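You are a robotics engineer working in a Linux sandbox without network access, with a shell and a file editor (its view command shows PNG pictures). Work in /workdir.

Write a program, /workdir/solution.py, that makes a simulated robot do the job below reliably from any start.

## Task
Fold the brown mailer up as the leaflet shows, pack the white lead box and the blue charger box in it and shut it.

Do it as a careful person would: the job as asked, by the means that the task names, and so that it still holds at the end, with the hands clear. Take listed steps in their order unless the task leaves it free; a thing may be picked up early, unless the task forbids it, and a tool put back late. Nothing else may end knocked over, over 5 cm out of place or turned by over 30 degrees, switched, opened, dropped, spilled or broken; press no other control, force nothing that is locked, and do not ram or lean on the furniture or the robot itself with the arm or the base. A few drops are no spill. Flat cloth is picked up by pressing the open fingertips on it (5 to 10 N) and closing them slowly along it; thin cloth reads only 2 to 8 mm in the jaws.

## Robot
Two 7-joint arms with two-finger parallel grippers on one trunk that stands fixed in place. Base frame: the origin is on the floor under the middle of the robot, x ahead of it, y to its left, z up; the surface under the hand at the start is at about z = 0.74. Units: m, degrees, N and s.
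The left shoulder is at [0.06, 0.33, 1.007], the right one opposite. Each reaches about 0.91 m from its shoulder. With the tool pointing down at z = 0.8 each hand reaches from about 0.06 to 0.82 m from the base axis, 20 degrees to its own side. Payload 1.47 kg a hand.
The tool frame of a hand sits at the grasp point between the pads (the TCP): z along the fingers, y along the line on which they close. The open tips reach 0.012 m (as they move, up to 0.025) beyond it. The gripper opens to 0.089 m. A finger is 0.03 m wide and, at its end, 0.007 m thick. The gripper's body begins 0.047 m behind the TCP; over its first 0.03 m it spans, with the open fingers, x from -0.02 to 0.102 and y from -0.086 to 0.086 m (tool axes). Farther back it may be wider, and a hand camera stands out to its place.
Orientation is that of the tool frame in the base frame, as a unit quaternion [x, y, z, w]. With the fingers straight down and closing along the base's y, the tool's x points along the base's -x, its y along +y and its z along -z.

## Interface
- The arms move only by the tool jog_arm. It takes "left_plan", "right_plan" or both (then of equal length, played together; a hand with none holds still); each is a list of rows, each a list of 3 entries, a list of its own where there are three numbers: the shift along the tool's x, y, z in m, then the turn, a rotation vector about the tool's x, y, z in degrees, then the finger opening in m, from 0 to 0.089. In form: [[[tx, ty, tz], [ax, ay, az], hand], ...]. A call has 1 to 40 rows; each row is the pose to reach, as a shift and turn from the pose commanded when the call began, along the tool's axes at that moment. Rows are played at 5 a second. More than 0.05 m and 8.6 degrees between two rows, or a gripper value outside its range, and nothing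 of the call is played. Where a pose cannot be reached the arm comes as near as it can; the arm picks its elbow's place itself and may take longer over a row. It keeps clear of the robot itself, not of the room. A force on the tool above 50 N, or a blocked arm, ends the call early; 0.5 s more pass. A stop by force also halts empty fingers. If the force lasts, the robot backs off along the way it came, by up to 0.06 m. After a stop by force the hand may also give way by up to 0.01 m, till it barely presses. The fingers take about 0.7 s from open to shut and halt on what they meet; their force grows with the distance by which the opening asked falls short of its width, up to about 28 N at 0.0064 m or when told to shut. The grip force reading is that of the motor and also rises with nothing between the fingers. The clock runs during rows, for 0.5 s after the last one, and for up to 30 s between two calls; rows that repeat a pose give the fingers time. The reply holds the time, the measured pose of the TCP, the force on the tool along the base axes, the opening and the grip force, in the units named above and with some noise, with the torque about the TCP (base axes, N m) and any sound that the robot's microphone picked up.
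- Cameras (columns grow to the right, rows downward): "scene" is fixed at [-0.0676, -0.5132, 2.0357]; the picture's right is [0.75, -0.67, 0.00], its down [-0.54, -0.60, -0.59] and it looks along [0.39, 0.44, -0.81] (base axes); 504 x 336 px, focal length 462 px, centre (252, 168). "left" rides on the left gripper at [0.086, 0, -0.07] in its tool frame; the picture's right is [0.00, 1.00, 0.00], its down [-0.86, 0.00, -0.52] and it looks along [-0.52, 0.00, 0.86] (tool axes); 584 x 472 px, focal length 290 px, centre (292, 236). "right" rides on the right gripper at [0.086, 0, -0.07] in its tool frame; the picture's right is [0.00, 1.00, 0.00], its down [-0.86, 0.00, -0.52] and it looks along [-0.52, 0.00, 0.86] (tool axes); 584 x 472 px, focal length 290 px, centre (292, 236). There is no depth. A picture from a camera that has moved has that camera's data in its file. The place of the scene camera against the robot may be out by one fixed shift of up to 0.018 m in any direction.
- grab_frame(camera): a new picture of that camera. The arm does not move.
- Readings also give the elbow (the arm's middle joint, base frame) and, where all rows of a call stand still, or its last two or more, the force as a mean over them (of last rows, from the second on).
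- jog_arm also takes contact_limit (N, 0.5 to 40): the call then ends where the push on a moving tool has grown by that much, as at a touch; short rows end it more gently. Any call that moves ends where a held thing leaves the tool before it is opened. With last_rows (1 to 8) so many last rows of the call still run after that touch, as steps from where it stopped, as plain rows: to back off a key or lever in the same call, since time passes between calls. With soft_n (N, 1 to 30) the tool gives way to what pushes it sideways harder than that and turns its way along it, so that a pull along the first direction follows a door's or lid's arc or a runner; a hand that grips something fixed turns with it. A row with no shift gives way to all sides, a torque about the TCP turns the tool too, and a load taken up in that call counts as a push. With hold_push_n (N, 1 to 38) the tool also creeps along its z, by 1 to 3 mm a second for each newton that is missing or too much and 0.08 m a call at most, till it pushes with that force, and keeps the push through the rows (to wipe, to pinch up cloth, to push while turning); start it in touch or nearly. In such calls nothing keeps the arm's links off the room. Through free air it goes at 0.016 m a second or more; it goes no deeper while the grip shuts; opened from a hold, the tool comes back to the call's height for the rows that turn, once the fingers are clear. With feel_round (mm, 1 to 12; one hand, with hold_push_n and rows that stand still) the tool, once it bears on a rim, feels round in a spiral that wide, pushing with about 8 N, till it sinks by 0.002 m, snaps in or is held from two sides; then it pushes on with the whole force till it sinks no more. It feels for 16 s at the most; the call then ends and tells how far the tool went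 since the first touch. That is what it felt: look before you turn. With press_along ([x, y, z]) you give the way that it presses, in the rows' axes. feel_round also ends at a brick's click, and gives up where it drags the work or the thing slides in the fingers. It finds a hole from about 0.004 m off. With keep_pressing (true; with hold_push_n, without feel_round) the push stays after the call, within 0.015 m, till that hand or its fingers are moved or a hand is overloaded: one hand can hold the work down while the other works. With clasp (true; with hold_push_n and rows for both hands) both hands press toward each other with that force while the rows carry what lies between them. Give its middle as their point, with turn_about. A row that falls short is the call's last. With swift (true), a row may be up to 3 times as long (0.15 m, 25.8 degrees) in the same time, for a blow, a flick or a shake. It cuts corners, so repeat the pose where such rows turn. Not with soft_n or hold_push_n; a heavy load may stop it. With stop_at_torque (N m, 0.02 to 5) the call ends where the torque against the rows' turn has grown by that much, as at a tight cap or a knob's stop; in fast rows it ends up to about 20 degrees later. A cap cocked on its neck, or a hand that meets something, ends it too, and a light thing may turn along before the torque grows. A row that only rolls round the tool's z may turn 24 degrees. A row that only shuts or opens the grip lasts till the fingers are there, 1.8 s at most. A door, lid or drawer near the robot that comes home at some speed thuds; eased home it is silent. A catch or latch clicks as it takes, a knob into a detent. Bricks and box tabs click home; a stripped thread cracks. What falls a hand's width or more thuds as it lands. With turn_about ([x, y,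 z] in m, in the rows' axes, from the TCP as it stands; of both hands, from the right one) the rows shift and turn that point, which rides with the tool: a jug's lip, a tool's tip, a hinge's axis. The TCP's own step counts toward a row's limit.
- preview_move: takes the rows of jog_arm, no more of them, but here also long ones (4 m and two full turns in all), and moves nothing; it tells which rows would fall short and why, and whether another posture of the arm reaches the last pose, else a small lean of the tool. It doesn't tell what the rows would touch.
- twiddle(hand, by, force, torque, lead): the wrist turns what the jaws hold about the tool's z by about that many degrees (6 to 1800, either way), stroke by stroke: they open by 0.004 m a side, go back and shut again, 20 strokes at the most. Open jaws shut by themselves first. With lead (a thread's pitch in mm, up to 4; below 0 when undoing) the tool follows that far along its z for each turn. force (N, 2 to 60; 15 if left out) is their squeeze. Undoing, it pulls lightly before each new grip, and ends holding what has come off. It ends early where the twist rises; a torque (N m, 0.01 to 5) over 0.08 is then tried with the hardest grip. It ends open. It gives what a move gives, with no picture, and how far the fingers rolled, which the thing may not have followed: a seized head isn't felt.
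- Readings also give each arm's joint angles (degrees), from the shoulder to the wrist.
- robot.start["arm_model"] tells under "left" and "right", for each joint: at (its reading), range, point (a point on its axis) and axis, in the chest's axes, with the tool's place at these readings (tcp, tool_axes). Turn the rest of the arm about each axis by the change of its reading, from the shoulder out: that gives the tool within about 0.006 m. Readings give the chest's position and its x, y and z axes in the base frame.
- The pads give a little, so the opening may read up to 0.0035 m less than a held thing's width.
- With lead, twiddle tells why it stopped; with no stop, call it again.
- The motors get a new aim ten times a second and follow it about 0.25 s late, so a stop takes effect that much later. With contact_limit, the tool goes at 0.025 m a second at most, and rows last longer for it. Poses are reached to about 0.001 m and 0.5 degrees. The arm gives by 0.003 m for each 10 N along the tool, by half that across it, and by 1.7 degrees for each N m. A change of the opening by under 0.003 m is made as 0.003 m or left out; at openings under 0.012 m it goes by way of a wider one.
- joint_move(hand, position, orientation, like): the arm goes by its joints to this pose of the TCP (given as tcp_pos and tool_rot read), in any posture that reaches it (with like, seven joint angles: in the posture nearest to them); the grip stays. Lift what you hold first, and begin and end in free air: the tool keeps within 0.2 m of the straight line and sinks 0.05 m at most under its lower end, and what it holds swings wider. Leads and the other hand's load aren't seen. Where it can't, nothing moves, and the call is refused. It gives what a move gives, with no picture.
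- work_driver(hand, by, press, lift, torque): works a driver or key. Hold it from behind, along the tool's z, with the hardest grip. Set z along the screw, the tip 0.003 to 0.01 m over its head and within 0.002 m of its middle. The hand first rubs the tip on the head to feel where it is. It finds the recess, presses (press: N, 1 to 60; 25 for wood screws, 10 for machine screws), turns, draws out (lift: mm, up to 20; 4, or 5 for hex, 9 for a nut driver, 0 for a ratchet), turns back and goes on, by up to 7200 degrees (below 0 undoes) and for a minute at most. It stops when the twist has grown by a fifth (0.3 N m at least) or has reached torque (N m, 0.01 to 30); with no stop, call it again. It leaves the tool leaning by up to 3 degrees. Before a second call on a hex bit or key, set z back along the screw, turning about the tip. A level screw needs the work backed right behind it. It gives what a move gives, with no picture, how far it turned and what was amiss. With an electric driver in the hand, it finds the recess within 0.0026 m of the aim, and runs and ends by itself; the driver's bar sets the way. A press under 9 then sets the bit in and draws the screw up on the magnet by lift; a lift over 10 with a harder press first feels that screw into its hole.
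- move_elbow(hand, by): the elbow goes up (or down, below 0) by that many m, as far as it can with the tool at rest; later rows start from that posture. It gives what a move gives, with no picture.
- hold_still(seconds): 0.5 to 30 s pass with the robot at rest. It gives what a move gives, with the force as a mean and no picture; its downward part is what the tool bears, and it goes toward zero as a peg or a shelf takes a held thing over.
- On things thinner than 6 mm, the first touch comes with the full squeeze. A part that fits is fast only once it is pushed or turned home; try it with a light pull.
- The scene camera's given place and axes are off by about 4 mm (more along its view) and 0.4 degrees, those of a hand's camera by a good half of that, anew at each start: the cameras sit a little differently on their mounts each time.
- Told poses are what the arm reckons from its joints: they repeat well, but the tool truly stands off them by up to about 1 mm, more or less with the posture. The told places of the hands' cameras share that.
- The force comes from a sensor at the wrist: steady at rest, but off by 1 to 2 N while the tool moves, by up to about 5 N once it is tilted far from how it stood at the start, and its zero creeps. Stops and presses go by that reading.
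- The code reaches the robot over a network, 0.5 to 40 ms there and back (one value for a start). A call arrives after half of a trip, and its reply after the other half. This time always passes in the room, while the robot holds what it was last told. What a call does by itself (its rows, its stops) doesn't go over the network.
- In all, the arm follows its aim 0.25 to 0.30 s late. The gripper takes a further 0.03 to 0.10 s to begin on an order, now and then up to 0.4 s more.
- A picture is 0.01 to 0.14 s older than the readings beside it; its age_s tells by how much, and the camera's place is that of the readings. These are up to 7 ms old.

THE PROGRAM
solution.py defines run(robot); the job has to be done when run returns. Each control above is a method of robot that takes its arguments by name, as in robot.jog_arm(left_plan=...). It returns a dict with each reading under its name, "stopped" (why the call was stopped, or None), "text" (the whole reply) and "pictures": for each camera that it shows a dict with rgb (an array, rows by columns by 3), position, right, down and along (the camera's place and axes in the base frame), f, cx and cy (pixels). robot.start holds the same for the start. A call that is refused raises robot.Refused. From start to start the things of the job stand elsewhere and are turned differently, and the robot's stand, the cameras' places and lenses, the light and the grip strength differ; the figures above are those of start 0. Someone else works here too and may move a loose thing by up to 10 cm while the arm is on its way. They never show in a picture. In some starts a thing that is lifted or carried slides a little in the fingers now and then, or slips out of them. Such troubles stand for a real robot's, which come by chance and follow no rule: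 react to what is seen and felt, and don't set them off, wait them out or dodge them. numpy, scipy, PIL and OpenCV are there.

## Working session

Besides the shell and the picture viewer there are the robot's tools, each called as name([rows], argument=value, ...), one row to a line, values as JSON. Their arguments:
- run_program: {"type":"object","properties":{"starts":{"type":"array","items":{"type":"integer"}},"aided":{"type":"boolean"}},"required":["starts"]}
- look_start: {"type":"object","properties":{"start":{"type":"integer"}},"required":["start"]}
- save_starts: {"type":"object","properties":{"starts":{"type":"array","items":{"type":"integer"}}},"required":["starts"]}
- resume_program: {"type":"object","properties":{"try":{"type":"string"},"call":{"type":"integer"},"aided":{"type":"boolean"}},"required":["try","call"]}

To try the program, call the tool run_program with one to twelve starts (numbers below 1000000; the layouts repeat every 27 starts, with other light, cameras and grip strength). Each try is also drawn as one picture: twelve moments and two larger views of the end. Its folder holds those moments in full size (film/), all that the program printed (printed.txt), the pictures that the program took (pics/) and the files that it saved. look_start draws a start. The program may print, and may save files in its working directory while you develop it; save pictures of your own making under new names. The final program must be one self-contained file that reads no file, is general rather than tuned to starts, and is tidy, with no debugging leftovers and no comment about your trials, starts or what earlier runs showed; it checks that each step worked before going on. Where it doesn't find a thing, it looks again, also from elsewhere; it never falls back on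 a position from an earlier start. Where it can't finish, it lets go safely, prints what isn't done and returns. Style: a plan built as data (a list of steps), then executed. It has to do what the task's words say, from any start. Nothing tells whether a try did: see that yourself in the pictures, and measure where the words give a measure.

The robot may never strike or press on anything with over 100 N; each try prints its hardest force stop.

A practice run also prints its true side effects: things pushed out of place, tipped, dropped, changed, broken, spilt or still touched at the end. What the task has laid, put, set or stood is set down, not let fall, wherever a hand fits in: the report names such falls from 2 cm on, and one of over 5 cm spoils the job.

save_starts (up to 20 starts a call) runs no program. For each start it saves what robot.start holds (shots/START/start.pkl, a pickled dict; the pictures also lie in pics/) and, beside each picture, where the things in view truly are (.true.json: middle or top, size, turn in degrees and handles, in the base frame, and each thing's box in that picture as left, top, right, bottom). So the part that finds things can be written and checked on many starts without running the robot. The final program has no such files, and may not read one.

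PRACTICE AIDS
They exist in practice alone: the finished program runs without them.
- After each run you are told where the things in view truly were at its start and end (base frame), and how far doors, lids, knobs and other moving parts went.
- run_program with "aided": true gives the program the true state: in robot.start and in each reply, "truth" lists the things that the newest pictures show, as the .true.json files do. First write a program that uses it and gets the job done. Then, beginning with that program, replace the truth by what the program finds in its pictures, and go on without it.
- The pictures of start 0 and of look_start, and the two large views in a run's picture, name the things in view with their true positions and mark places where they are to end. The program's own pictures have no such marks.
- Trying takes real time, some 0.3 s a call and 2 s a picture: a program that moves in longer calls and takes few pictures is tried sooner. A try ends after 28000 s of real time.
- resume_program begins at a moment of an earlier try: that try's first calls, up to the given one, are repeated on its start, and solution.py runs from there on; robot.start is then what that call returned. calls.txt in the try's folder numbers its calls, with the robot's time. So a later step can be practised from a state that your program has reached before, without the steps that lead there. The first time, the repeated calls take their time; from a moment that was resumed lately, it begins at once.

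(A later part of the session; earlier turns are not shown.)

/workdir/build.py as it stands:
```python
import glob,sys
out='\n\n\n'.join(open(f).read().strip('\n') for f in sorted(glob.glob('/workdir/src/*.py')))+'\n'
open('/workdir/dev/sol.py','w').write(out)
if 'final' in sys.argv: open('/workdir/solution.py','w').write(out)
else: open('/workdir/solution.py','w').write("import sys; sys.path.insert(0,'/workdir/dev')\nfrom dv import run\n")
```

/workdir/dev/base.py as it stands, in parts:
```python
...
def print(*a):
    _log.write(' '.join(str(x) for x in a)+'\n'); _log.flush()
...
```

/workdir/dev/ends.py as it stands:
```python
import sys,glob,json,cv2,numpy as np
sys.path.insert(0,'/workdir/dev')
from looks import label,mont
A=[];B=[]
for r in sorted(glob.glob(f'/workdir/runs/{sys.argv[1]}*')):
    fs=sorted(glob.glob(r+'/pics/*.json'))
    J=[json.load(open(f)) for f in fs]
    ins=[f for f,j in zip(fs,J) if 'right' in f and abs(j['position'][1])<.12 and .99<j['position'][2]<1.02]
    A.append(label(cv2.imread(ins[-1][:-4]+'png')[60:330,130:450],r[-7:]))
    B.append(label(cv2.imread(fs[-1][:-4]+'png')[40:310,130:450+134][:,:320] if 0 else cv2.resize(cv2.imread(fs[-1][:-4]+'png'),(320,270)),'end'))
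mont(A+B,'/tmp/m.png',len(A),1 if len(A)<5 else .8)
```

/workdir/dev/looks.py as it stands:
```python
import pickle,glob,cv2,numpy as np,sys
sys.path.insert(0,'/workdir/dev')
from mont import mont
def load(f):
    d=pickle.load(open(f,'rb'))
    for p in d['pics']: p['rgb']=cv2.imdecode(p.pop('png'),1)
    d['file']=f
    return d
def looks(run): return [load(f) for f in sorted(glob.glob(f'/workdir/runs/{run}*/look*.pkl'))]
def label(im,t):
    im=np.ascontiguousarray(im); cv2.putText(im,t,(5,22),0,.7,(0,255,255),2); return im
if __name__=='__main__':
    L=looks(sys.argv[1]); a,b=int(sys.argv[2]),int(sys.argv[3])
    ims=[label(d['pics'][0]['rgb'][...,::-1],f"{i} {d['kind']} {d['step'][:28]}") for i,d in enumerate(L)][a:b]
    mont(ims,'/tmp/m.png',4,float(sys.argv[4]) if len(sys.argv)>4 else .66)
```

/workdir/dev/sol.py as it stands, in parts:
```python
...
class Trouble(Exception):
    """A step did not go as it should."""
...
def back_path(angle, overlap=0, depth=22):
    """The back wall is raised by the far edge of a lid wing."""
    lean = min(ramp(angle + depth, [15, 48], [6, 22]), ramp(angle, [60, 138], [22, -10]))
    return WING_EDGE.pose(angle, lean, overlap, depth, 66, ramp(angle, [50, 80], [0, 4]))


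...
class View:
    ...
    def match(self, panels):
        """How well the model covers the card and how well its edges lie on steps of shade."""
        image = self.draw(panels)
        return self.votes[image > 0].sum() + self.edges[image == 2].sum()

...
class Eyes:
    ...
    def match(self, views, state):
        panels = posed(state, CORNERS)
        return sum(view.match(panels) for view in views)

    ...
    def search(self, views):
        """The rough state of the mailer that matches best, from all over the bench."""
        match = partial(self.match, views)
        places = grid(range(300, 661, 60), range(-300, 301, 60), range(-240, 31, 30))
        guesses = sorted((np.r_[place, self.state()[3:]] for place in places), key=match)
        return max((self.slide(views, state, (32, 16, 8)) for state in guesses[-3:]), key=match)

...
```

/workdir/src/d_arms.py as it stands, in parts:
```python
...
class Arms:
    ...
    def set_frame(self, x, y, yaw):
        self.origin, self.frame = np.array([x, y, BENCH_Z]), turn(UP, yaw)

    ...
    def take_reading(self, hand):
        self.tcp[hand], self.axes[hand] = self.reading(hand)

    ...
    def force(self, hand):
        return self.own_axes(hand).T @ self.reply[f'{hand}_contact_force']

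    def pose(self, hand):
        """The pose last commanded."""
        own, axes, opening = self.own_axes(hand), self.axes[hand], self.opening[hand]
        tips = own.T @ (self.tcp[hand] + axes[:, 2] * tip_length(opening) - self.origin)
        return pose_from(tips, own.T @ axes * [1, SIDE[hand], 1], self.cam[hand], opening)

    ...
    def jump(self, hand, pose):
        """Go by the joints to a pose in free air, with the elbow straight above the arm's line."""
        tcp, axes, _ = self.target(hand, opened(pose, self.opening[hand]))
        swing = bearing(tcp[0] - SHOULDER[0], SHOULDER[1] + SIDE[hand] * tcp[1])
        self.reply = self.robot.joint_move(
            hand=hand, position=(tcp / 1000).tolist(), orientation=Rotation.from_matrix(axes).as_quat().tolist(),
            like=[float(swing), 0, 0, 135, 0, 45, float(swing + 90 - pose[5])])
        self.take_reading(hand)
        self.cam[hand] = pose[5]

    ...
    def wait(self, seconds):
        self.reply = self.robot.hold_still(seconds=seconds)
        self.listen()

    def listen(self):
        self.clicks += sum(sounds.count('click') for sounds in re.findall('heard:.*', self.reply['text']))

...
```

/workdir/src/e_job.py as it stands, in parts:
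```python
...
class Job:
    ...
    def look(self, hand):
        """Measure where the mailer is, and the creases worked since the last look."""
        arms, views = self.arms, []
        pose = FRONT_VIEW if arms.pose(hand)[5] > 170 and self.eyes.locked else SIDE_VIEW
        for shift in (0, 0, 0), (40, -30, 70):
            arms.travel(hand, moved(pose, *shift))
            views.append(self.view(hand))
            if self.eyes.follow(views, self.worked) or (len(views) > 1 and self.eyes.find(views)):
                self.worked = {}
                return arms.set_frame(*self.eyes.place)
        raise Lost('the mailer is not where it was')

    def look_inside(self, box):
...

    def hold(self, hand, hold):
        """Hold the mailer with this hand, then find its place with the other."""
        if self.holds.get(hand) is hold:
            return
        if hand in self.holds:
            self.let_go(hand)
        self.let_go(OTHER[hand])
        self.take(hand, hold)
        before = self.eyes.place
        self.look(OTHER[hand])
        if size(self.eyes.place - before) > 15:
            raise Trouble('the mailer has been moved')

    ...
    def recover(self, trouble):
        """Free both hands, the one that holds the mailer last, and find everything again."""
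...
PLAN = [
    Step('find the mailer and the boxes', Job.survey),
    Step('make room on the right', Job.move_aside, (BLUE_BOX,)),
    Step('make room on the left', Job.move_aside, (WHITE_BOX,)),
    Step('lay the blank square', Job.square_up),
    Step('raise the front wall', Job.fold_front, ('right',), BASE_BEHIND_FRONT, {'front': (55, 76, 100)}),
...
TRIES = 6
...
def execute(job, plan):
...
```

View /tmp/m.png

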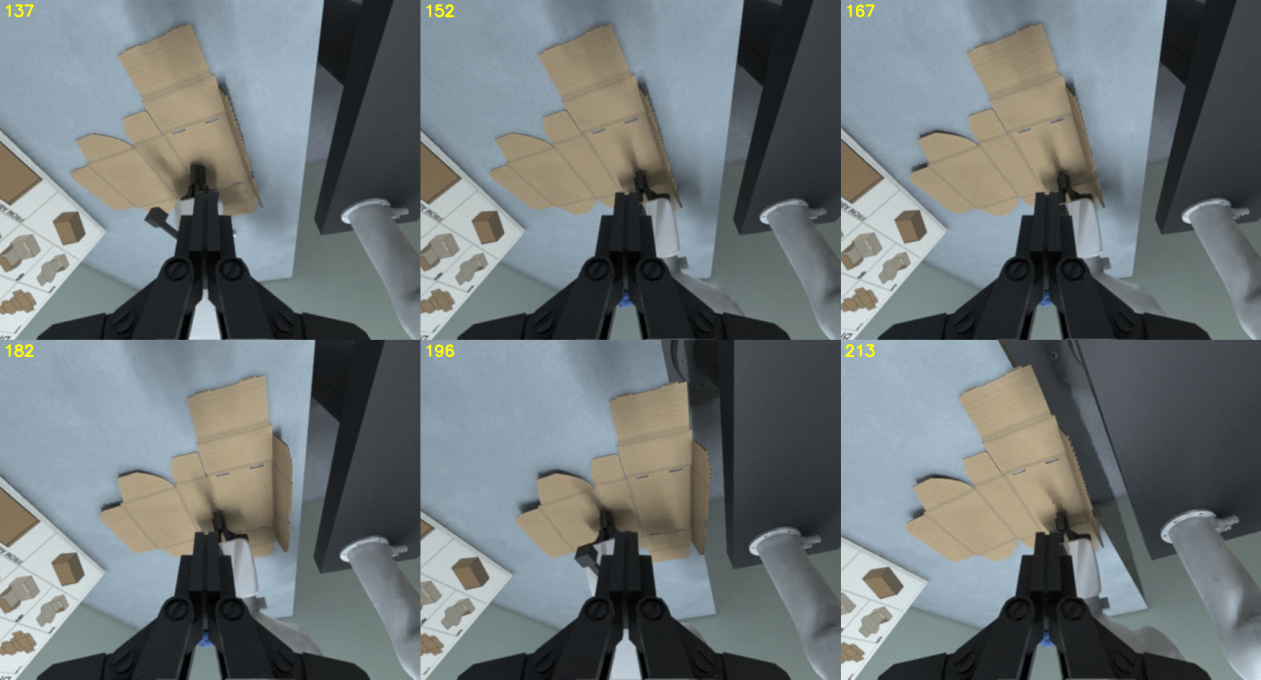

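```bash
cd /workdir && cat > solution.py <<'E'
def run(robot):
    r = robot.start
    print('stopped:', r['stopped'])
    print('\n'.join(l[:260] for l in r['text'].split('\n') if 'joint' not in l and 'chest' not in l and 'elbow' not in l))
    for _ in range(2):
        r = robot.hold_still(seconds=1)
        print(r['stopped'], r['left_tcp_pos'], r['left_contact_force'], r['right_tcp_pos'], r['right_contact_force'])
E
grep -h "hold.*STOP" runs/*/log.txt | cut -c1-330 | tail -5
```

```text
(no output)
```

resume_program(try="098_start26", call=134)

```text
start 26: the program ran to its end; ended at 273 s after 2 calls; force stops 1, the hardest at 50 N; side effects: mailer is still touched; picture: runs/099_start26/film.png
truly, at the start (base frame, m): brown mailer middle [0.46, 0.026, 0.741], turned -70.0 degrees; white lead box middle [0.501, 0.332, 0.749], turned 25.0 degrees; brown mailer inside top [0.464, 0.027, 0.743], turned -70.0 degrees; blue charger box middle [0.533, -0.283, 0.751], turned -165.0 degrees; brown mailer right inner wall middle [0.531, -0.163, 0.741], turned to 0.0 degrees (shut 90.0, open 0.0); brown mailer right wall top middle [0.518, -0.13, 0.741], turned to 0.0 degrees (shut 90.0, open 0.0); brown mailer right outer wall middle [0.506, -0.097, 0.741], turned to -0.0 degrees (shut 90.0, open 0.0); brown mailer right front ear middle [0.418, -0.119, 0.741], turned to -0.0 degrees (shut 90.0, open 0.0); brown mailer left inner wall middle [0.39, 0.215, 0.741], turned to 0.0 degrees (shut 90.0, open 0.0); brown mailer left wall top middle [0.402, 0.182, 0.741], turned to 0.0 degrees (shut 90.0, open 0.0); brown mailer left back ear middle [0.502, 0.171, 0.741], turned to 0.0 degrees (shut 90.0, open 0.0); brown mailer right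 back ear middle [0.587, -0.056, 0.741], turned to 0.0 degrees (shut 90.0, open 0.0); brown mailer left outer wall middle [0.414, 0.149, 0.741], turned to -0.0 degrees (shut 90.0, open 0.0); brown mailer left lid wing middle [0.592, 0.194, 0.741], turned to 0.0 degrees (shut 90.0, open 0.0); brown mailer left front ear middle [0.333, 0.108, 0.741], turned to -0.0 degrees (shut 90.0, open 0.0); brown mailer right lid wing middle [0.67, -0.015, 0.741], turned to 0.0 degrees (shut 90.0, open 0.0)
truly, at the end (base frame, m): brown mailer middle [0.432, 0.003, 0.741], turned -86.0 degrees; white lead box middle [0.501, 0.332, 0.749], turned 25.0 degrees; brown mailer inside top [0.436, 0.003, 0.743], turned -86.0 degrees; blue charger box middle [0.476, -0.341, 0.751], turned 180.0 degrees; brown mailer front wall middle [0.366, -0.002, 0.773], turned to 77.9 degrees (shut 90.0, open 0.0); brown mailer left outer wall middle [0.423, 0.133, 0.742], turned to 0.0 degrees (shut 90.0, open 0.0); brown mailer left front ear middle [0.358, 0.119, 0.772], turned to -1.4 degrees (shut 90.0, open 0.0); brown mailer right lid wing middle [0.621, -0.096, 0.748], turned to 1.0 degrees (shut 90.0, open 0.0); brown mailer back wall middle [0.523, 0.009, 0.741], turned to -0.0 degrees (shut 90.0, open 0.0); brown mailer left back ear middle [0.514, 0.13, 0.742], turned to 0.1 degrees (shut 90.0, open 0.0); brown mailer left wall top middle [0.421, 0.169, 0.742], turned to 0.0 degrees (shut 90.0, open 0.0); brown mailer right back ear middle [0.53, -0.112, 0.742], turned to 0.0 degrees (shut 90.0, open 0.0); brown mailer lid middle [0.613, 0.015, 0.747], turned to 5.8 degrees (shut 90.0, open 0.0); brown mailer left inner wall middle [0.418, 0.204, 0.742], turned to 0.0 degrees (shut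 90.0, open 0.0); brown mailer tuck flap middle [0.698, 0.021, 0.756], turned to -0.1 degrees (shut 90.0, open 0.0); brown mailer right outer wall middle [0.441, -0.128, 0.742], turned to 0.0 degrees (shut 90.0, open 0.0)
truly, parts that move: brown mailer right inner wall turns from 90 (shut) to 0 (open) degrees: 0 at the start, 0 to 0 on the way, -0 at the end; brown mailer right wall top turns from 90 (shut) to 0 (open) degrees: 0 at the start, 0 to 0.1 on the way, 0.1 at the end; brown mailer right outer wall turns from 90 (shut) to 0 (open) degrees: -0 at the start, -0 to 0.1 on the way, 0 at the end; brown mailer right front ear turns from 90 (shut) to 0 (open) degrees: -0 at the start, -1.4 to -0 on the way, -1.4 at the end; brown mailer left inner wall turns from 90 (shut) to 0 (open) degrees: 0 at the start, 0 to 0 on the way, 0 at the end; brown mailer left wall top turns from 90 (shut) to 0 (open) degrees: 0 at the start, 0 to 0 on the way, 0 at the end; brown mailer left back ear turns from 90 (shut) to 0 (open) degrees: 0 at the start, 0 to 0.1 on the way, 0.1 at the end; brown mailer right back ear turns from 90 (shut) to 0 (open) degrees: 0 at the start, 0 to 0 on the way, 0 at the end
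stopped: stopped (left hand): the force on the tool passed its limit at 50 N (the readings are from after the stop); the commanded pose is now the measured one
time: 269.5
left_tcp_pos: [0.4254, 0.0488, 0.7704]
left_tool_rot: [0.728, -0.662, 0.133, 0.116]
left_contact_force: [-0.3, 0.2, 1.1]
left_mean force: [-6.57, 1.62, 24.5]
left_torque: [0.08, -0.01, 0.01]
left_opening: 0.0
left_finger_force: 19.1
right_tcp_pos: [0.6018, -0.0863, 0.8462]
right_tool_rot: [-0.631, 0.764, 0.136, -0.005]
right_contact_force: [0.5, -0.5, -0.3]
right_mean force: [6.16, -4.37, 1.45]
right_torque: [0.07, 0.08, 0.01]
right_opening: 0.0661
right_finger_force: 0.1
stops so far: 1, the hardest at 50 N
stopped (left hand): the force on the tool passed its limit at 50 N (the readings are from after the stop); the commanded pose is now the measured one
None [0.4253, 0.0483, 0.7704] [0.5, 0.1, 1.5] [0.6021, -0.0864, 0.8465] [0.7, -0.4, -0.5]
None [0.4253, 0.0483, 0.7704] [0.5, 0.0, 1.6] [0.6021, -0.0864, 0.8466] [0.6, -0.4, -0.1]
```

```bash
cd /workdir; for f in $(grep -l "passed its limit" runs/08[3-9]*/log.txt runs/09*/log.txt 2>/dev/null); do echo "--- $f"; grep -E -B3 "passed its limit" $f | sed 's/ j\[[^]]*\]//g; s/\. / /g; s/\.\]/]/g; s/  */ /g' | cut -c1-190; awk '/^== step/{s=$0} /passed its limit/{print s}' $f; done; echo; echo "holder force minima per step (aided runs 086-089):"; python3 - <<'E'
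import glob,re,collections
M=collections.defaultdict(list)
for f in sorted(glob.glob('/workdir/runs/08[679]*/log.txt')):
    step=None; prev=None
    for l in open(f):
        if l.startswith('== step'): step=' '.join(l.split()[2:-3])
        elif re.match(r'\s+>\d+ follow',l):
            m=re.search(r'\|[lr]F\[([^]]*)\]',prev or '')
            M[step].append(float(m[1].split()[2]) if m else 0)
        elif re.match(r'\d+ t',l): prev=l
for k,v in M.items(): print(k,len(v),sorted(v)[:6],max(v))
E
```

```text
--- runs/083_start4/log.txt
119 t202 |lF[ 0 5 30] r[ 30.9 -113.1 2.9] F[0 0 0] o36 STOP 
120 t202 |lF[ 0 5 30] r[ 30.8 -113.4 2.9] F[-1 -1 2] o36 
121 t205 |lF[-0 6 30] r[ 36.6 -103.5 2.6] F[ -6 -12 6] o38/6N 
122 t209 |lF[ 2 -2 3] r[ 39.9 -98.1 5.6] F[ 0 -0 0] o36 AT[442 1 -84 0] STOP ['stopped in row 17 (right hand): the force on the tool passed its limit at 50 N (the readings are from after the

--- runs/085_start4/log.txt
223 t477 |lF[ 1 3 29] r[ 39.7 -29.8 64.6] F[-0 -3 -2] o58 front=91 
## E floor1.4 z0.3 [0 0 0] a13.9 -> 1 [-0 -3 -2] 91 [438 1 -84]
224 t479 |lF[ 1 3 28] r[ 39.6 -109.7 75.2] F[0 0 0] o58 front=44 
225 t481 |lF[ 2 -2 3] r[ 39.6 -113.5 3 ] F[0 1 2] o9 front=-0 STOP ['stopped in row 7 (right hand): the force on the tool passed its limit at 50 N (the readings are from after the stop); the

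--- runs/086_start10/log.txt
81 t157 |lF[-1 1 29] r[ 30.6 -102.2 2.4] F[-0 0 0] o58 STOP 
82 t158 |lF[-2 1 29] r[ 30.6 -101.9 2.6] F[-2 0 2] o58 
83 t160 |lF[-2 1 28] r[ 35.8 -98.6 2.3] F[ -9 -10 4] o60/6N 
84 t161 |lF[ 0 -2 3] r[ 40.2 -92.9 3.2] F[0 0 0] o62 STOP ['stopped in row 4 (left hand): the force on the tool passed its limit at 50 N (the readings are from after the stop); the commanded
== step 4 raise the front wall from call 64
--- runs/086_start8/log.txt
134 t263 |lF[-1 -4 24] r[ 99.7 200 3.8] F[ 0 -0 0] o66 STOP 
135 t264 |lF[-1 -3 23] r[ 99.4 200.7 3.1] F[ 1 -1 4] o66 
136 t266 |lF[-1 -3 23] r[ 99.1 192 3.1] F[-0 2 3] o67 
137 t273 r[ 95.8 150.6 88.9] F[ 0 -0 0] o66 lid=5 AT[427 6 -90 0] STOP ['stopped in row 34 (left hand): the force on the tool passed its limit at 50 N (the readings are from after the stop);
== step 5 lift the back wall from call 116
--- runs/087_start81/log.txt
106 t222 |lF[-0 -2 23] r[ 99.8 200.4 4.3] F[-0 -1 0] o66 STOP 
107 t223 |lF[-0 -2 23] r[ 99.4 200.5 4.2] F[ 1 -0 1] o66 
108 t225 |lF[-0 -3 23] r[ 98.6 192.2 4.2] F[-1 4 0] o66 
109 t232 r[ 96.9 144.3 99.4] F[-0 -0 0] o66 lid=8 AT[436 6 -89 0] STOP ['stopped in row 36 (left hand): the force on the tool passed its limit at 50 N (the readings are from after the stop);
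== step 5 lift the back wall from call 88
--- runs/089_start13/log.txt
47 t85 r[109.6 -1.3 59.3] F[-0 0 0] o0/16N 
48 t86 r[110.4 -0.4 12.1] F[-0 0 0] o0/17N 
49 t88 l[109.4 -0.4 3.6] F[ 2 -3 8] o0/15N r[109.7 0.4 2.9] F[ 2 -2 7] o0/14N 
50 t90 l[191.1 -47.3 3.7] F[-0 -1 1] o0/14N r[ 22.5 -24.1 3.3] F[-0 0 0] o0/16N AT[386 109 -82 0] STOP ['stopped in row 9 (left hand): the force on the tool passed its limit at 50 N (the rea
== step 3 lay the blank square from call 42

holder force minima per step (aided runs 086-089):
3 lay the blank square 23 [0, 0, 0, 0, 0, 0] 0
4 raise the front wall 39 [0, 29.0, 29.0, 29.0, 29.0, 29.0] 31.0
5 lift the back wall 33 [22.0, 22.0, 23.0, 23.0, 23.0, 23.0] 26.0
6 raise the back wall 22 [19.0, 19.0, 20.0, 20.0, 20.0, 20.0] 21.0
7 set the back wall 11 [19.0, 19.0, 19.0, 19.0, 19.0, 20.0] 21.0
8 turn in the right ears 22 [23.0, 24.0, 24.0, 24.0, 24.0, 24.0] 26.0
9 turn in the left ears 22 [24.0, 24.0, 24.0, 24.0, 24.0, 24.0] 25.0
10 raise the left side 22 [24.0, 24.0, 24.0, 24.0, 24.0, 25.0] 27.0
11 roll the left inner wall in 22 [0, 2.0, 3.0, 3.0, 4.0, 4.0] 6.0
12 push the right ears in again 11 [0, 0, 0, 0, 0, 0] 0
13 raise the right side 22 [0, 0, 0, 0, 0, 0] 0
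14 roll the right inner wall in 11 [0, 0, 0, 0, 0, 0] 0
15 pack the white lead box 22 [0, 0, 0, 0, 0, 0] 0
16 make room behind it 22 [0, 0, 0, 0, 0, 0] 0
17 pack the blue charger box 22 [0, 0, 0, 0, 0, 0] 0
18 turn in the right wing 22 [0, 0, 0, 0, 0, 0] 3.0
19 turn in the left wing 22 [0, 0, 0, 0, 0, 0] 3.0
20 crease the tuck 11 [0, 0, 0, 0, 0, 0] 3.0
21 shut the lid 22 [18.0, 18.0, 19.0, 19.0, 19.0, 19.0] 21.0
```

```bash
cd /workdir && grep -c "join.*STOP" runs/0[89]*/log.txt | grep -v ":0"; python3 - <<'E'
import re
p='/workdir/src/d_arms.py'; s=open(p).read()
s=s.replace("""        self.reply = self.robot.joint_move(
            hand=hand, position=(tcp / 1000).tolist(), orientation=Rotation.from_matrix(axes).as_quat().tolist(),
            like=[float(swing), 0, 0, 135, 0, 45, float(swing + 90 - pose[5])])
""","""        self.accept(self.robot.joint_move(
            hand=hand, position=(tcp / 1000).tolist(), orientation=Rotation.from_matrix(axes).as_quat().tolist(),
            like=[float(swing), 0, 0, 135, 0, 45, float(swing + 90 - pose[5])]))
""")
s=s.replace("""        self.reply = self.robot.hold_still(seconds=seconds)
        self.listen()
""",'''        self.accept(self.robot.hold_still(seconds=seconds))

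    def accept(self, reply):
        """Take the reply to a call that nothing should have stopped."""
        self.reply = reply
        self.listen()
        if reply['stopped']:
            raise Trouble('a hand met something hard')
''')
open(p,'w').write(s)
p='/workdir/src/e_job.py'; s=open(p).read()
s=s.replace("""                self.worked = {}
                return arms.set_frame(*self.eyes.place)
""","""                self.worked = {}
                arms.set_frame(*self.eyes.place)
                return self.check_holds()
""")
s=s.replace("""    def hold(self, hand, hold):
""","""    def check_holds(self):
        for hand, hold in self.holds.items():
            if hold.kind == 'press' and self.arms.force(hand)[2] < 0.4 * hold.newtons:
                raise Trouble(f'the {hand} hand no longer holds the mailer down')

    def hold(self, hand, hold):
""")
open(p,'w').write(s)
E
diff -r bak/src_095 src; ls runs/089_start13/st05.pkl; ls shots | tr '\n' ' '; echo; ls runs | sed 's/.*_start//' | sort -nu | tr '\n' ' '
cat > dev/cfg.py <<'E'
RESUME='/workdir/runs/089_start13/st05.pkl'; FROM=5; UNTIL=8; TRIES=4; DUMP=False; PRINT=True; TOL=2.9
def go(job,P,log):
    import sol, numpy as np
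    A=job.arms; e=job.eyes
    for h in sol.HANDS: A.take_reading(h)
    A.opening={'left':0,'right':66}; A.cam={'left':180,'right':float(sol.back_path(29)[5])}; job.holds={'left':sol.BASE_BEFORE_BACK}
    e.place=np.array([432.,3,-86]); A.set_frame(*e.place); job.worked={'back':8,'lid':15}
    for h in e.mounts: e.mounts[h]=e.mounts[h]*0
    try: job.check_holds()
    except sol.Trouble as t: print('check:',t)
    try: A.accept(P.start)
    except sol.Trouble as t: print('accept:',t); job.recover(t)
    sol.execute(job,sol.PLAN[5:7])
E
python3 build.py
```

```text
diff -r bak/src_095/d_arms.py src/d_arms.py
107c107
<         self.reply = self.robot.joint_move(
---
>         self.accept(self.robot.joint_move(
109c109
<             like=[float(swing), 0, 0, 135, 0, 45, float(swing + 90 - pose[5])])
---
>             like=[float(swing), 0, 0, 135, 0, 45, float(swing + 90 - pose[5])]))
134c134,138
<         self.reply = self.robot.hold_still(seconds=seconds)
---
>         self.accept(self.robot.hold_still(seconds=seconds))
> 
>     def accept(self, reply):
>         """Take the reply to a call that nothing should have stopped."""
>         self.reply = reply
135a140,141
>         if reply['stopped']:
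>             raise Trouble('a hand met something hard')
diff -r bak/src_095/e_job.py src/e_job.py
85c85,86
<                 return arms.set_frame(*self.eyes.place)
---
>                 arms.set_frame(*self.eyes.place)
>                 return self.check_holds()
132a134,138
> 
>     def check_holds(self):
>         for hand, hold in self.holds.items():
>             if hold.kind == 'press' and self.arms.force(hand)[2] < 0.4 * hold.newtons:
>                 raise Trouble(f'the {hand} hand no longer holds the mailer down')
runs/089_start13/st05.pkl
0 1 10 11 12 13 2 3 4 5 6 7 8 9 
0 1 2 3 4 5 6 7 8 9 10 11 12 13 14 15 16 17 18 19 20 21 22 23 24 25 26 81 136 191 246 
```

resume_program(try="098_start26", call=134)

```text
start 26: the program ran to its end; ended at 409 s after 61 calls; force stops 1, the hardest at 50 N; side effects: mailer left inner is still touched; picture: runs/100_start26/film.png
truly, at the start (base frame, m): brown mailer middle [0.46, 0.026, 0.741], turned -70.0 degrees; white lead box middle [0.501, 0.332, 0.749], turned 25.0 degrees; brown mailer inside top [0.464, 0.027, 0.743], turned -70.0 degrees; blue charger box middle [0.533, -0.283, 0.751], turned -165.0 degrees; brown mailer right inner wall middle [0.531, -0.163, 0.741], turned to 0.0 degrees (shut 90.0, open 0.0); brown mailer right wall top middle [0.518, -0.13, 0.741], turned to 0.0 degrees (shut 90.0, open 0.0); brown mailer right outer wall middle [0.506, -0.097, 0.741], turned to -0.0 degrees (shut 90.0, open 0.0); brown mailer right front ear middle [0.418, -0.119, 0.741], turned to -0.0 degrees (shut 90.0, open 0.0); brown mailer left inner wall middle [0.39, 0.215, 0.741], turned to 0.0 degrees (shut 90.0, open 0.0); brown mailer left wall top middle [0.402, 0.182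, 0.741], turned to 0.0 degrees (shut 90.0, open 0.0); brown mailer left back ear middle [0.502, 0.171, 0.741], turned to 0.0 degrees (shut 90.0, open 0.0); brown mailer right back ear middle [0.587, -0.056, 0.741], turned to 0.0 degrees (shut 90.0, open 0.0); brown mailer left outer wall middle [0.414, 0.149, 0.741], turned to -0.0 degrees (shut 90.0, open 0.0); brown mailer left lid wing middle [0.592, 0.194, 0.741], turned to 0.0 degrees (shut 90.0, open 0.0); brown mailer left front ear middle [0.333, 0.108, 0.741], turned to -0.0 degrees (shut 90.0, open 0.0); brown mailer right lid wing middle [0.67, -0.015, 0.741], turned to 0.0 degrees (shut 90.0, open 0.0)
truly, at the end (base frame, m): brown mailer middle [0.426, 0.003, 0.741], turned -89.0 degrees; white lead box middle [0.501, 0.332, 0.749], turned 25.0 degrees; brown mailer inside top [0.43, 0.004, 0.743], turned -89.0 degrees; blue charger box middle [0.476, -0.341, 0.751], turned 180.0 degrees; brown mailer left inner wall middle [0.421, 0.206, 0.741], turned to 0.1 degrees (shut 90.0, open 0.0); brown mailer left wall top middle [0.422, 0.17, 0.741], turned to -0.1 degrees (shut 90.0, open 0.0); brown mailer left outer wall middle [0.423, 0.134, 0.742], turned to 0.0 degrees (shut 90.0, open 0.0); brown mailer left front ear middle [0.357, 0.123, 0.772], turned to -1.4 degrees (shut 90.0, open 0.0); brown mailer left back ear middle [0.495, 0.127, 0.77], turned to 0.1 degrees (shut 90.0, open 0.0); brown mailer left lid wing middle [0.513, 0.117, 0.858], turned to -0.0 degrees (shut 90.0, open 0.0); brown mailer front wall middle [0.36, 0.002, 0.773], turned to 77.8 degrees (shut 90.0, open 0.0); brown mailer back wall middle [0.499, 0.005, 0.771], turned to 65.0 degrees (shut 90.0, open 0.0); brown mailer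 right lid wing middle [0.518, -0.105, 0.858], turned to 1.5 degrees (shut 90.0, open 0.0); brown mailer lid middle [0.516, 0.006, 0.858], turned to 21.9 degrees (shut 90.0, open 0.0); brown mailer right front ear middle [0.363, -0.119, 0.772], turned to -1.4 degrees (shut 90.0, open 0.0); brown mailer tuck flap middle [0.52, 0.006, 0.944], turned to -0.1 degrees (shut 90.0, open 0.0)
truly, parts that move: brown mailer right inner wall turns from 90 (shut) to 0 (open) degrees: 0 at the start, 0 to 0 on the way, -0 at the end; brown mailer right wall top turns from 90 (shut) to 0 (open) degrees: 0 at the start, 0 to 0.1 on the way, 0.1 at the end; brown mailer right outer wall turns from 90 (shut) to 0 (open) degrees: -0 at the start, -0 to 0.1 on the way, 0.1 at the end; brown mailer right front ear turns from 90 (shut) to 0 (open) degrees: -0 at the start, -1.4 to -0 on the way, -1.4 at the end; brown mailer left inner wall turns from 90 (shut) to 0 (open) degrees: 0 at the start, 0 to 0.1 on the way, 0.1 at the end; brown mailer left wall top turns from 90 (shut) to 0 (open) degrees: 0 at the start, -0.1 to 0 on the way, -0.1 at the end; brown mailer left back ear turns from 90 (shut) to 0 (open) degrees: 0 at the start, 0 to 0.1 on the way, 0.1 at the end; brown mailer right back ear turns from 90 (shut) to 0 (open) degrees: 0 at the start, 0 to 0 on the way, 0 at the end
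check: the left hand no longer holds the mailer down
accept: a hand met something hard
5 lift the back wall @115 t356 [427.   6. -86.] 
6 raise the back wall @149 t409 [427.   6. -86.] 
The mailer is packed and shut.
```

```bash
cd /workdir && echo "RESUME=None; FROM=0; UNTIL=0; TRIES=6; DUMP=True; PRINT=False; TOL=2.9" > dev/cfg.py && python3 build.py final && python3 -c "import ast;ast.parse(open('solution.py').read())" && wc -l solution.py && awk 'length>120' solution.py | wc -l; grep -nE "open\(|truth|pickle|imread|imwrite" solution.py; cp solution.py bak/solution_101.py; cp -r src bak/src_101
```

```text
1424 solution.py
0
```

run_program(starts=[1001,1003,1005,1007,1012])

```text
start 1001: the program ran to its end; ended at 1160 s after 508 calls; force stops 0; side effects: none; picture: runs/101_start1001/film.png
truly, at the start (base frame, m): brown mailer middle [0.397, -0.091, 0.741], turned -68.0 degrees; white lead box middle [0.44, 0.238, 0.749], turned -51.0 degrees; brown mailer inside top [0.401, -0.089, 0.743], turned -68.0 degrees; blue charger box middle [0.408, -0.439, 0.751], turned -56.0 degrees; brown mailer right inner wall middle [0.471, -0.279, 0.741], turned to 0.0 degrees (shut 90.0, open 0.0); brown mailer left lid wing middle [0.525, 0.08, 0.741], turned to 0.0 degrees (shut 90.0, open 0.0); brown mailer right wall top middle [0.458, -0.246, 0.741], turned to 0.0 degrees (shut 90.0, open 0.0); brown mailer left back ear middle [0.436, 0.055, 0.741], turned to 0.0 degrees (shut 90.0, open 0.0); brown mailer right outer wall middle [0.445, -0.213, 0.741], turned to -0.0 degrees (shut 90.0, open 0.0); brown mailer right back ear middle [0.525, -0.17, 0.741], turned to 0.0 degrees (shut 90.0, open 0.0); brown mailer lid middle [0.566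, -0.024, 0.741], turned to -0.0 degrees (shut 90.0, open 0.0); brown mailer left wall top middle [0.336, 0.064, 0.741], turned to 0.0 degrees (shut 90.0, open 0.0); brown mailer left outer wall middle [0.349, 0.031, 0.741], turned to -0.0 degrees (shut 90.0, open 0.0); brown mailer left inner wall middle [0.323, 0.097, 0.741], turned to 0.0 degrees (shut 90.0, open 0.0); brown mailer back wall middle [0.482, -0.057, 0.741], turned to -0.0 degrees (shut 90.0, open 0.0); brown mailer right lid wing middle [0.607, -0.127, 0.741], turned to 0.0 degrees (shut 90.0, open 0.0)
truly, at the end (base frame, m): brown mailer right wall top middle [0.377, -0.09, 0.807], turned to 87.7 degrees (shut 90.0, open 0.0); brown mailer left wall top middle [0.374, 0.101, 0.807], turned to 86.4 degrees (shut 90.0, open 0.0); brown mailer right outer wall middle [0.377, -0.093, 0.774], turned to 89.6 degrees (shut 90.0, open 0.0); brown mailer left outer wall middle [0.374, 0.104, 0.774], turned to 89.6 degrees (shut 90.0, open 0.0); brown mailer right inner wall middle [0.377, -0.086, 0.775], turned to 91.6 degrees (shut 90.0, open 0.0); brown mailer right lid wing middle [0.378, -0.082, 0.78], turned to 89.8 degrees (shut 90.0, open 0.0); brown mailer left inner wall middle [0.374, 0.097, 0.775], turned to 93.0 degrees (shut 90.0, open 0.0); brown mailer left lid wing middle [0.375, 0.092, 0.78], turned to 89.9 degrees (shut 90.0, open 0.0); brown mailer lid middle [0.376, 0.005, 0.804], turned to 91.1 degrees (shut 90.0, open 0.0); blue t-shirt middle [0.556, 0.503, 0.784], its own corners (two of the hem, then the upper outer ends) [[0.463, 0.495, 0.743], [0.567, 0.521, 0.742], [0.476, 0.378, 0.752], [0.488, 0.562, 0.741]], the middle of its top edge [0.666, 0.472, 0.744], 12% lying open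; brown mailer tuck flap middle [0.319, 0.004, 0.773], turned to 88.5 degrees (shut 90.0, open 0.0); brown mailer front wall middle [0.316, 0.004, 0.774], turned to 89.3 degrees (shut 90.0, open 0.0); brown mailer back wall middle [0.434, 0.006, 0.774], turned to 91.1 degrees (shut 90.0, open 0.0)
truly, parts that move: brown mailer right inner wall turns from 90 (shut) to 0 (open) degrees: 0 at the start, 0 to 126.7 on the way, 91.6 at the end; brown mailer left lid wing turns from 90 (shut) to 0 (open) degrees: 0 at the start, 0 to 154.2 on the way, 89.9 at the end; brown mailer right wall top turns from 90 (shut) to 0 (open) degrees: 0 at the start, -0.3 to 90.3 on the way, 87.7 at the end; brown mailer left back ear turns from 90 (shut) to 0 (open) degrees: 0 at the start, -1.5 to 148.5 on the way, 89.5 at the end; brown mailer right outer wall turns from 90 (shut) to 0 (open) degrees: -0 at the start, -0 to 90.5 on the way, 89.6 at the end; brown mailer right back ear turns from 90 (shut) to 0 (open) degrees: 0 at the start, -1.7 to 146.3 on the way, 89.5 at the end; brown mailer lid turns from 90 (shut) to 0 (open) degrees: -0 at the start, -7.5 to 91.2 on the way, 91.1 at the end; brown mailer left wall top turns from 90 (shut) to 0 (open) degrees: 0 at the start, -0.2 to 90.3 on the way, 86.4 at the end
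The mailer is packed and shut.

start 1003: the program ran to its end; ended at 1170 s after 514 calls; force stops 0; side effects: none; picture: runs/101_start1003/film.png
truly, at the start (base frame, m): brown mailer middle [0.456, 0.027, 0.741], turned -82.0 degrees; white lead box middle [0.549, 0.334, 0.749], turned 73.0 degrees; brown mailer inside top [0.46, 0.027, 0.743], turned -82.0 degrees; blue charger box middle [0.518, -0.284, 0.751], turned -81.0 degrees; brown mailer left wall top middle [0.434, 0.192, 0.741], turned to 0.0 degrees (shut 90.0, open 0.0); brown mailer left inner wall middle [0.429, 0.227, 0.741], turned to 0.0 degrees (shut 90.0, open 0.0); brown mailer left outer wall middle [0.438, 0.156, 0.741], turned to -0.0 degrees (shut 90.0, open 0.0); brown mailer left front ear middle [0.35, 0.134, 0.741], turned to -0.0 degrees (shut 90.0, open 0.0); brown mailer left back ear middle [0.529, 0.159, 0.741], turned to 0.0 degrees (shut 90.0, open 0.0); brown mailer right wall top middle [0.479, -0.139, 0.741], turned to 0.0 degrees (shut 90.0, open 0.0); brown mailer right inner wall middle [0.484, -0.174, 0.741], turned to 0.0 degrees (shut 90.0, open 0.0); brown mailer right outer wall middle [0.474, -0.103, 0.741], turned to -0.0 degrees (shut 90.0, open 0.0); brown mailer right front ear middle [0.384, -0.106, 0.741], turned to -0.0 degrees (shut 90.0, open 0.0); brown mailer front wall middle [0.366, 0.014, 0.741], turned to 0.0 degrees (shut 90.0, open 0.0); brown mailer back wall middle [0.547, 0.039, 0.741], turned to -0.0 degrees (shut 90.0, open 0.0); brown mailer left lid wing middle [0.622, 0.161, 0.741], turned to 0.0 degrees (shut 90.0, open 0.0)
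truly, at the end (base frame, m): brown mailer left wall top middle [0.424, 0.096, 0.807], turned to 84.8 degrees (shut 90.0, open 0.0); brown mailer right wall top middle [0.424, -0.095, 0.807], turned to 85.6 degrees (shut 90.0, open 0.0); brown mailer left outer wall middle [0.424, 0.099, 0.774], turned to 89.6 degrees (shut 90.0, open 0.0); brown mailer right outer wall middle [0.424, -0.098, 0.774], turned to 89.6 degrees (shut 90.0, open 0.0); brown mailer left inner wall middle [0.424, 0.092, 0.775], turned to 94.5 degrees (shut 90.0, open 0.0); brown mailer left lid wing middle [0.425, 0.087, 0.78], turned to 90.2 degrees (shut 90.0, open 0.0); brown mailer right inner wall middle [0.424, -0.091, 0.775], turned to 93.8 degrees (shut 90.0, open 0.0); brown mailer right lid wing middle [0.425, -0.087, 0.78], turned to 89.1 degrees (shut 90.0, open 0.0); brown mailer lid middle [0.424, 0.0, 0.804], turned to 91.1 degrees (shut 90.0, open 0.0); brown mailer tuck flap middle [0.368, 0.0, 0.773], turned to 88.5 degrees (shut 90.0, open 0.0); brown mailer back wall middle [0.483, 0.0, 0.774], turned to 91.1 degrees (shut 90.0, open 0.0); brown mailer front wall middle [0.365, 0.0, 0.774], turned to 89.3 degrees (shut 90.0, open 0.0)
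truly, parts that move: brown mailer left wall top turns from 90 (shut) to 0 (open) degrees: 0 at the start, -0.3 to 89.2 on the way, 84.8 at the end; brown mailer left inner wall turns from 90 (shut) to 0 (open) degrees: 0 at the start, 0 to 133.1 on the way, 94.5 at the end; brown mailer left outer wall turns from 90 (shut) to 0 (open) degrees: -0 at the start, -0.4 to 98.4 on the way, 89.6 at the end; brown mailer left front ear turns from 90 (shut) to 0 (open) degrees: -0 at the start, -0.1 to 149.4 on the way, 89.5 at the end; brown mailer left back ear turns from 90 (shut) to 0 (open) degrees: 0 at the start, -1.7 to 146.2 on the way, 89.5 at the end; brown mailer right wall top turns from 90 (shut) to 0 (open) degrees: 0 at the start, -0.1 to 88.4 on the way, 85.6 at the end; brown mailer right inner wall turns from 90 (shut) to 0 (open) degrees: 0 at the start, 0 to 133.1 on the way, 93.8 at the end; brown mailer right outer wall turns from 90 (shut) to 0 (open) degrees: -0 at the start, -0 to 90.4 on the way, 89.6 at the end
The mailer is packed and shut.

start 1005: the program ran to its end; ended at 1178 s after 501 calls; force stops 0; side effects: none; picture: runs/101_start1005/film.png
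truly, at the start (base frame, m): brown mailer middle [0.501, 0.069, 0.741], turned -144.0 degrees; white lead box middle [0.486, 0.448, 0.749], turned -12.0 degrees; brown mailer inside top [0.503, 0.066, 0.743], turned -144.0 degrees; blue charger box middle [0.496, -0.311, 0.751], turned -33.0 degrees; brown mailer right back ear middle [0.457, -0.076, 0.741], turned to 0.0 degrees (shut 90.0, open 0.0); brown mailer right lid wing middle [0.52, -0.144, 0.741], turned to 0.0 degrees (shut 90.0, open 0.0); brown mailer right outer wall middle [0.396, -0.009, 0.741], turned to -0.0 degrees (shut 90.0, open 0.0); brown mailer right wall top middle [0.367, -0.031, 0.741], turned to 0.0 degrees (shut 90.0, open 0.0); brown mailer right inner wall middle [0.339, -0.051, 0.741], turned to 0.0 degrees (shut 90.0, open 0.0); brown mailer back wall middle [0.556, -0.005, 0.741], turned to -0.0 degrees (shut 90.0, open 0.0); brown mailer lid middle [0.609, -0.077, 0.741], turned to -0.0 degrees (shut 90.0, open 0.0); brown mailer right front ear middle [0.35, 0.069, 0.741], turned to -0.0 degrees (shut 90.0, open 0.0); brown mailer tuck flap middle [0.66, -0.146, 0.741], turned to -0.0 degrees (shut 90.0, open 0.0); brown mailer front wall middle [0.447, 0.142, 0.741], turned to 0.0 degrees (shut 90.0, open 0.0); brown mailer left back ear middle [0.652, 0.068, 0.741], turned to 0.0 degrees (shut 90.0, open 0.0); brown mailer left lid wing middle [0.699, -0.011, 0.741], turned to 0.0 degrees (shut 90.0, open 0.0)
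truly, at the end (base frame, m): brown mailer left wall top middle [0.429, 0.099, 0.807], turned to 85.3 degrees (shut 90.0, open 0.0); brown mailer right wall top middle [0.425, -0.091, 0.807], turned to 85.8 degrees (shut 90.0, open 0.0); brown mailer left outer wall middle [0.429, 0.102, 0.774], turned to 89.6 degrees (shut 90.0, open 0.0); brown mailer right outer wall middle [0.425, -0.095, 0.774], turned to 89.6 degrees (shut 90.0, open 0.0); brown mailer left inner wall middle [0.429, 0.095, 0.775], turned to 94.1 degrees (shut 90.0, open 0.0); brown mailer left lid wing middle [0.43, 0.091, 0.78], turned to 89.9 degrees (shut 90.0, open 0.0); brown mailer right inner wall middle [0.425, -0.088, 0.775], turned to 93.5 degrees (shut 90.0, open 0.0); brown mailer right lid wing middle [0.426, -0.084, 0.78], turned to 89.5 degrees (shut 90.0, open 0.0); brown mailer lid middle [0.427, 0.004, 0.804], turned to 91.1 degrees (shut 90.0, open 0.0); brown mailer back wall middle [0.485, 0.003, 0.774], turned to 91.1 degrees (shut 90.0, open 0.0); brown mailer tuck flap middle [0.371, 0.005, 0.773], turned to 88.5 degrees (shut 90.0, open 0.0); brown mailer front wall middle [0.368, 0.005, 0.774], turned to 89.3 degrees (shut 90.0, open 0.0); blue t-shirt middle [0.606, 0.653, 0.784], its own corners (two of the hem, then the upper outer ends) [[0.513, 0.645, 0.743], [0.617, 0.671, 0.742], [0.526, 0.528, 0.752], [0.538, 0.712, 0.741]], the middle of its top edge [0.716, 0.622, 0.744], 12% lying open
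truly, parts that move: brown mailer right back ear turns from 90 (shut) to 0 (open) degrees: 0 at the start, -1.1 to 145.5 on the way, 89.5 at the end; brown mailer right lid wing turns from 90 (shut) to 0 (open) degrees: 0 at the start, -0.8 to 153.9 on the way, 89.5 at the end; brown mailer right outer wall turns from 90 (shut) to 0 (open) degrees: -0 at the start, -0 to 90.5 on the way, 89.6 at the end; brown mailer right wall top turns from 90 (shut) to 0 (open) degrees: 0 at the start, 0 to 88.6 on the way, 85.8 at the end; brown mailer right inner wall turns from 90 (shut) to 0 (open) degrees: 0 at the start, 0 to 128.6 on the way, 93.5 at the end; brown mailer back wall turns from 90 (shut) to 0 (open) degrees: -0 at the start, -0 to 91.1 on the way, 91.1 at the end; brown mailer lid turns from 90 (shut) to 0 (open) degrees: -0 at the start, -7.4 to 91.2 on the way, 91.1 at the end; brown mailer right front ear turns from 90 (shut) to 0 (open) degrees: -0 at the start, -1.2 to 151 on the way, 89.5 at the end
The mailer is packed and shut.

start 1007: the program ran to its end; ended at 1183 s after 520 calls; force stops 0; side effects: none; picture: runs/101_start1007/film.png
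truly, at the start (base frame, m): brown mailer middle [0.515, 0.008, 0.741], turned -46.0 degrees; white lead box middle [0.597, 0.399, 0.749], turned -165.0 degrees; brown mailer inside top [0.518, 0.01, 0.743], turned -46.0 degrees; blue charger box middle [0.588, -0.284, 0.751], turned -17.0 degrees; brown mailer left back ear middle [0.496, 0.158, 0.741], turned to 0.0 degrees (shut 90.0, open 0.0); brown mailer left lid wing middle [0.57, 0.214, 0.741], turned to 0.0 degrees (shut 90.0, open 0.0); brown mailer left inner wall middle [0.375, 0.154, 0.741], turned to 0.0 degrees (shut 90.0, open 0.0); brown mailer right front ear middle [0.533, -0.142, 0.741], turned to -0.0 degrees (shut 90.0, open 0.0); brown mailer left wall top middle [0.4, 0.129, 0.741], turned to -0.0 degrees (shut 90.0, open 0.0); brown mailer front wall middle [0.449, -0.055, 0.741], turned to 0.0 degrees (shut 90.0, open 0.0); brown mailer left outer wall middle [0.424, 0.103, 0.741], turned to -0.0 degrees (shut 90.0, open 0.0); brown mailer right outer wall middle [0.605, -0.087, 0.741], turned to -0.0 degrees (shut 90.0, open 0.0); brown mailer lid middle [0.646, 0.133, 0.741], turned to -0.0 degrees (shut 90.0, open 0.0); brown mailer back wall middle [0.581, 0.071, 0.741], turned to -0.0 degrees (shut 90.0, open 0.0); brown mailer right wall top middle [0.63, -0.113, 0.741], turned to 0.0 degrees (shut 90.0, open 0.0); brown mailer left front ear middle [0.366, 0.033, 0.741], turned to -0.0 degrees (shut 90.0, open 0.0)
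truly, at the end (base frame, m): brown mailer left wall top middle [0.42, 0.101, 0.807], turned to 85.1 degrees (shut 90.0, open 0.0); brown mailer right wall top middle [0.42, -0.09, 0.807], turned to 88.2 degrees (shut 90.0, open 0.0); brown mailer left outer wall middle [0.42, 0.104, 0.774], turned to 89.6 degrees (shut 90.0, open 0.0); brown mailer right outer wall middle [0.42, -0.093, 0.774], turned to 89.6 degrees (shut 90.0, open 0.0); brown mailer left inner wall middle [0.42, 0.097, 0.775], turned to 94.2 degrees (shut 90.0, open 0.0); brown mailer left lid wing middle [0.421, 0.093, 0.78], turned to 89.1 degrees (shut 90.0, open 0.0); brown mailer right lid wing middle [0.42, -0.082, 0.78], turned to 89.1 degrees (shut 90.0, open 0.0); brown mailer right inner wall middle [0.42, -0.086, 0.775], turned to 91.1 degrees (shut 90.0, open 0.0); brown mailer lid middle [0.42, 0.005, 0.804], turned to 91.1 degrees (shut 90.0, open 0.0); brown mailer back wall middle [0.478, 0.005, 0.774], turned to 91.1 degrees (shut 90.0, open 0.0); brown mailer tuck flap middle [0.364, 0.006, 0.773], turned to 88.5 degrees (shut 90.0, open 0.0); brown mailer front wall middle [0.361, 0.006, 0.774], turned to 89.3 degrees (shut 90.0, open 0.0)
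truly, parts that move: brown mailer left back ear turns from 90 (shut) to 0 (open) degrees: 0 at the start, -3 to 147.6 on the way, 89.5 at the end; brown mailer left lid wing turns from 90 (shut) to 0 (open) degrees: 0 at the start, 0 to 152.5 on the way, 89.1 at the end; brown mailer left inner wall turns from 90 (shut) to 0 (open) degrees: 0 at the start, 0 to 127.2 on the way, 94.2 at the end; brown mailer right front ear turns from 90 (shut) to 0 (open) degrees: -0 at the start, -1.3 to 149.9 on the way, 89.5 at the end; brown mailer left wall top turns from 90 (shut) to 0 (open) degrees: -0 at the start, -0.1 to 89.4 on the way, 85.1 at the end; brown mailer front wall turns from 90 (shut) to 0 (open) degrees: 0 at the start, 0 to 134.9 on the way, 89.3 at the end; brown mailer left outer wall turns from 90 (shut) to 0 (open) degrees: -0 at the start, -3.7 to 98.7 on the way, 89.6 at the end; brown mailer right outer wall turns from 90 (shut) to 0 (open) degrees: -0 at the start, -0 to 90.5 on the way, 89.6 at the end
The mailer is packed and shut.

start 1012: the program ran to its end; ended at 1246 s after 535 calls; force stops 0; side effects: none; picture: runs/101_start1012/film.png
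truly, at the start (base frame, m): brown mailer middle [0.38, 0.121, 0.741], turned -82.0 degrees; white lead box middle [0.485, 0.462, 0.749], turned 62.0 degrees; brown mailer inside top [0.384, 0.121, 0.743], turned -82.0 degrees; blue charger box middle [0.511, -0.268, 0.751], turned -2.0 degrees; brown mailer right wall top middle [0.404, -0.044, 0.741], turned to 0.0 degrees (shut 90.0, open 0.0); brown mailer right outer wall middle [0.399, -0.009, 0.741], turned to -0.0 degrees (shut 90.0, open 0.0); brown mailer right inner wall middle [0.409, -0.079, 0.741], turned to 0.0 degrees (shut 90.0, open 0.0); brown mailer right front ear middle [0.308, -0.012, 0.741], turned to -0.0 degrees (shut 90.0, open 0.0); brown mailer right back ear middle [0.487, 0.014, 0.741], turned to 0.0 degrees (shut 90.0, open 0.0); brown mailer front wall middle [0.29, 0.108, 0.741], turned to 0.0 degrees (shut 90.0, open 0.0); brown mailer left inner wall middle [0.352, 0.321, 0.741], turned to 0.0 degrees (shut 90.0, open 0.0); brown mailer back wall middle [0.471, 0.134, 0.741], turned to -0.0 degrees (shut 90.0, open 0.0); brown mailer right lid wing middle [0.576, 0.036, 0.741], turned to 0.0 degrees (shut 90.0, open 0.0); brown mailer left back ear middle [0.452, 0.254, 0.741], turned to 0.0 degrees (shut 90.0, open 0.0); brown mailer left wall top middle [0.357, 0.286, 0.741], turned to 0.0 degrees (shut 90.0, open 0.0); brown mailer left lid wing middle [0.545, 0.257, 0.741], turned to 0.0 degrees (shut 90.0, open 0.0)
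truly, at the end (base frame, m): brown mailer left wall top middle [0.418, 0.098, 0.807], turned to 82.6 degrees (shut 90.0, open 0.0); brown mailer right wall top middle [0.429, -0.092, 0.807], turned to 87.2 degrees (shut 90.0, open 0.0); brown mailer left outer wall middle [0.418, 0.102, 0.774], turned to 89.6 degrees (shut 90.0, open 0.0); brown mailer left inner wall middle [0.418, 0.094, 0.775], turned to 96.7 degrees (shut 90.0, open 0.0); brown mailer right outer wall middle [0.429, -0.095, 0.774], turned to 89.6 degrees (shut 90.0, open 0.0); brown mailer left lid wing middle [0.419, 0.089, 0.78], turned to 91.6 degrees (shut 90.0, open 0.0); brown mailer right lid wing middle [0.429, -0.084, 0.78], turned to 89.1 degrees (shut 90.0, open 0.0); brown mailer right inner wall middle [0.429, -0.088, 0.775], turned to 92.2 degrees (shut 90.0, open 0.0); brown mailer lid middle [0.424, 0.003, 0.804], turned to 91.1 degrees (shut 90.0, open 0.0); brown mailer back wall middle [0.482, 0.007, 0.774], turned to 91.1 degrees (shut 90.0, open 0.0); brown mailer tuck flap middle [0.367, 0.0, 0.773], turned to 88.5 degrees (shut 90.0, open 0.0); brown mailer front wall middle [0.364, 0.0, 0.774], turned to 89.3 degrees (shut 90.0, open 0.0)
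truly, parts that move: brown mailer right wall top turns from 90 (shut) to 0 (open) degrees: 0 at the start, 0 to 89.7 on the way, 87.2 at the end; brown mailer right outer wall turns from 90 (shut) to 0 (open) degrees: -0 at the start, -0 to 90.5 on the way, 89.6 at the end; brown mailer right inner wall turns from 90 (shut) to 0 (open) degrees: 0 at the start, 0 to 128.5 on the way, 92.2 at the end; brown mailer right front ear turns from 90 (shut) to 0 (open) degrees: -0 at the start, -0.1 to 149.3 on the way, 89.5 at the end; brown mailer right back ear turns from 90 (shut) to 0 (open) degrees: 0 at the start, -2 to 145.3 on the way, 89.5 at the end; brown mailer front wall turns from 90 (shut) to 0 (open) degrees: 0 at the start, 0 to 134.1 on the way, 89.3 at the end; brown mailer left inner wall turns from 90 (shut) to 0 (open) degrees: 0 at the start, 0 to 128.5 on the way, 96.7 at the end; brown mailer back wall turns from 90 (shut) to 0 (open) degrees: -0 at the start, -0 to 91.1 on the way, 91.1 at the end
The mailer is packed and shut.
```

```bash
cd /workdir && python3 dev/ends.py 101
```

```text
(no output)
```

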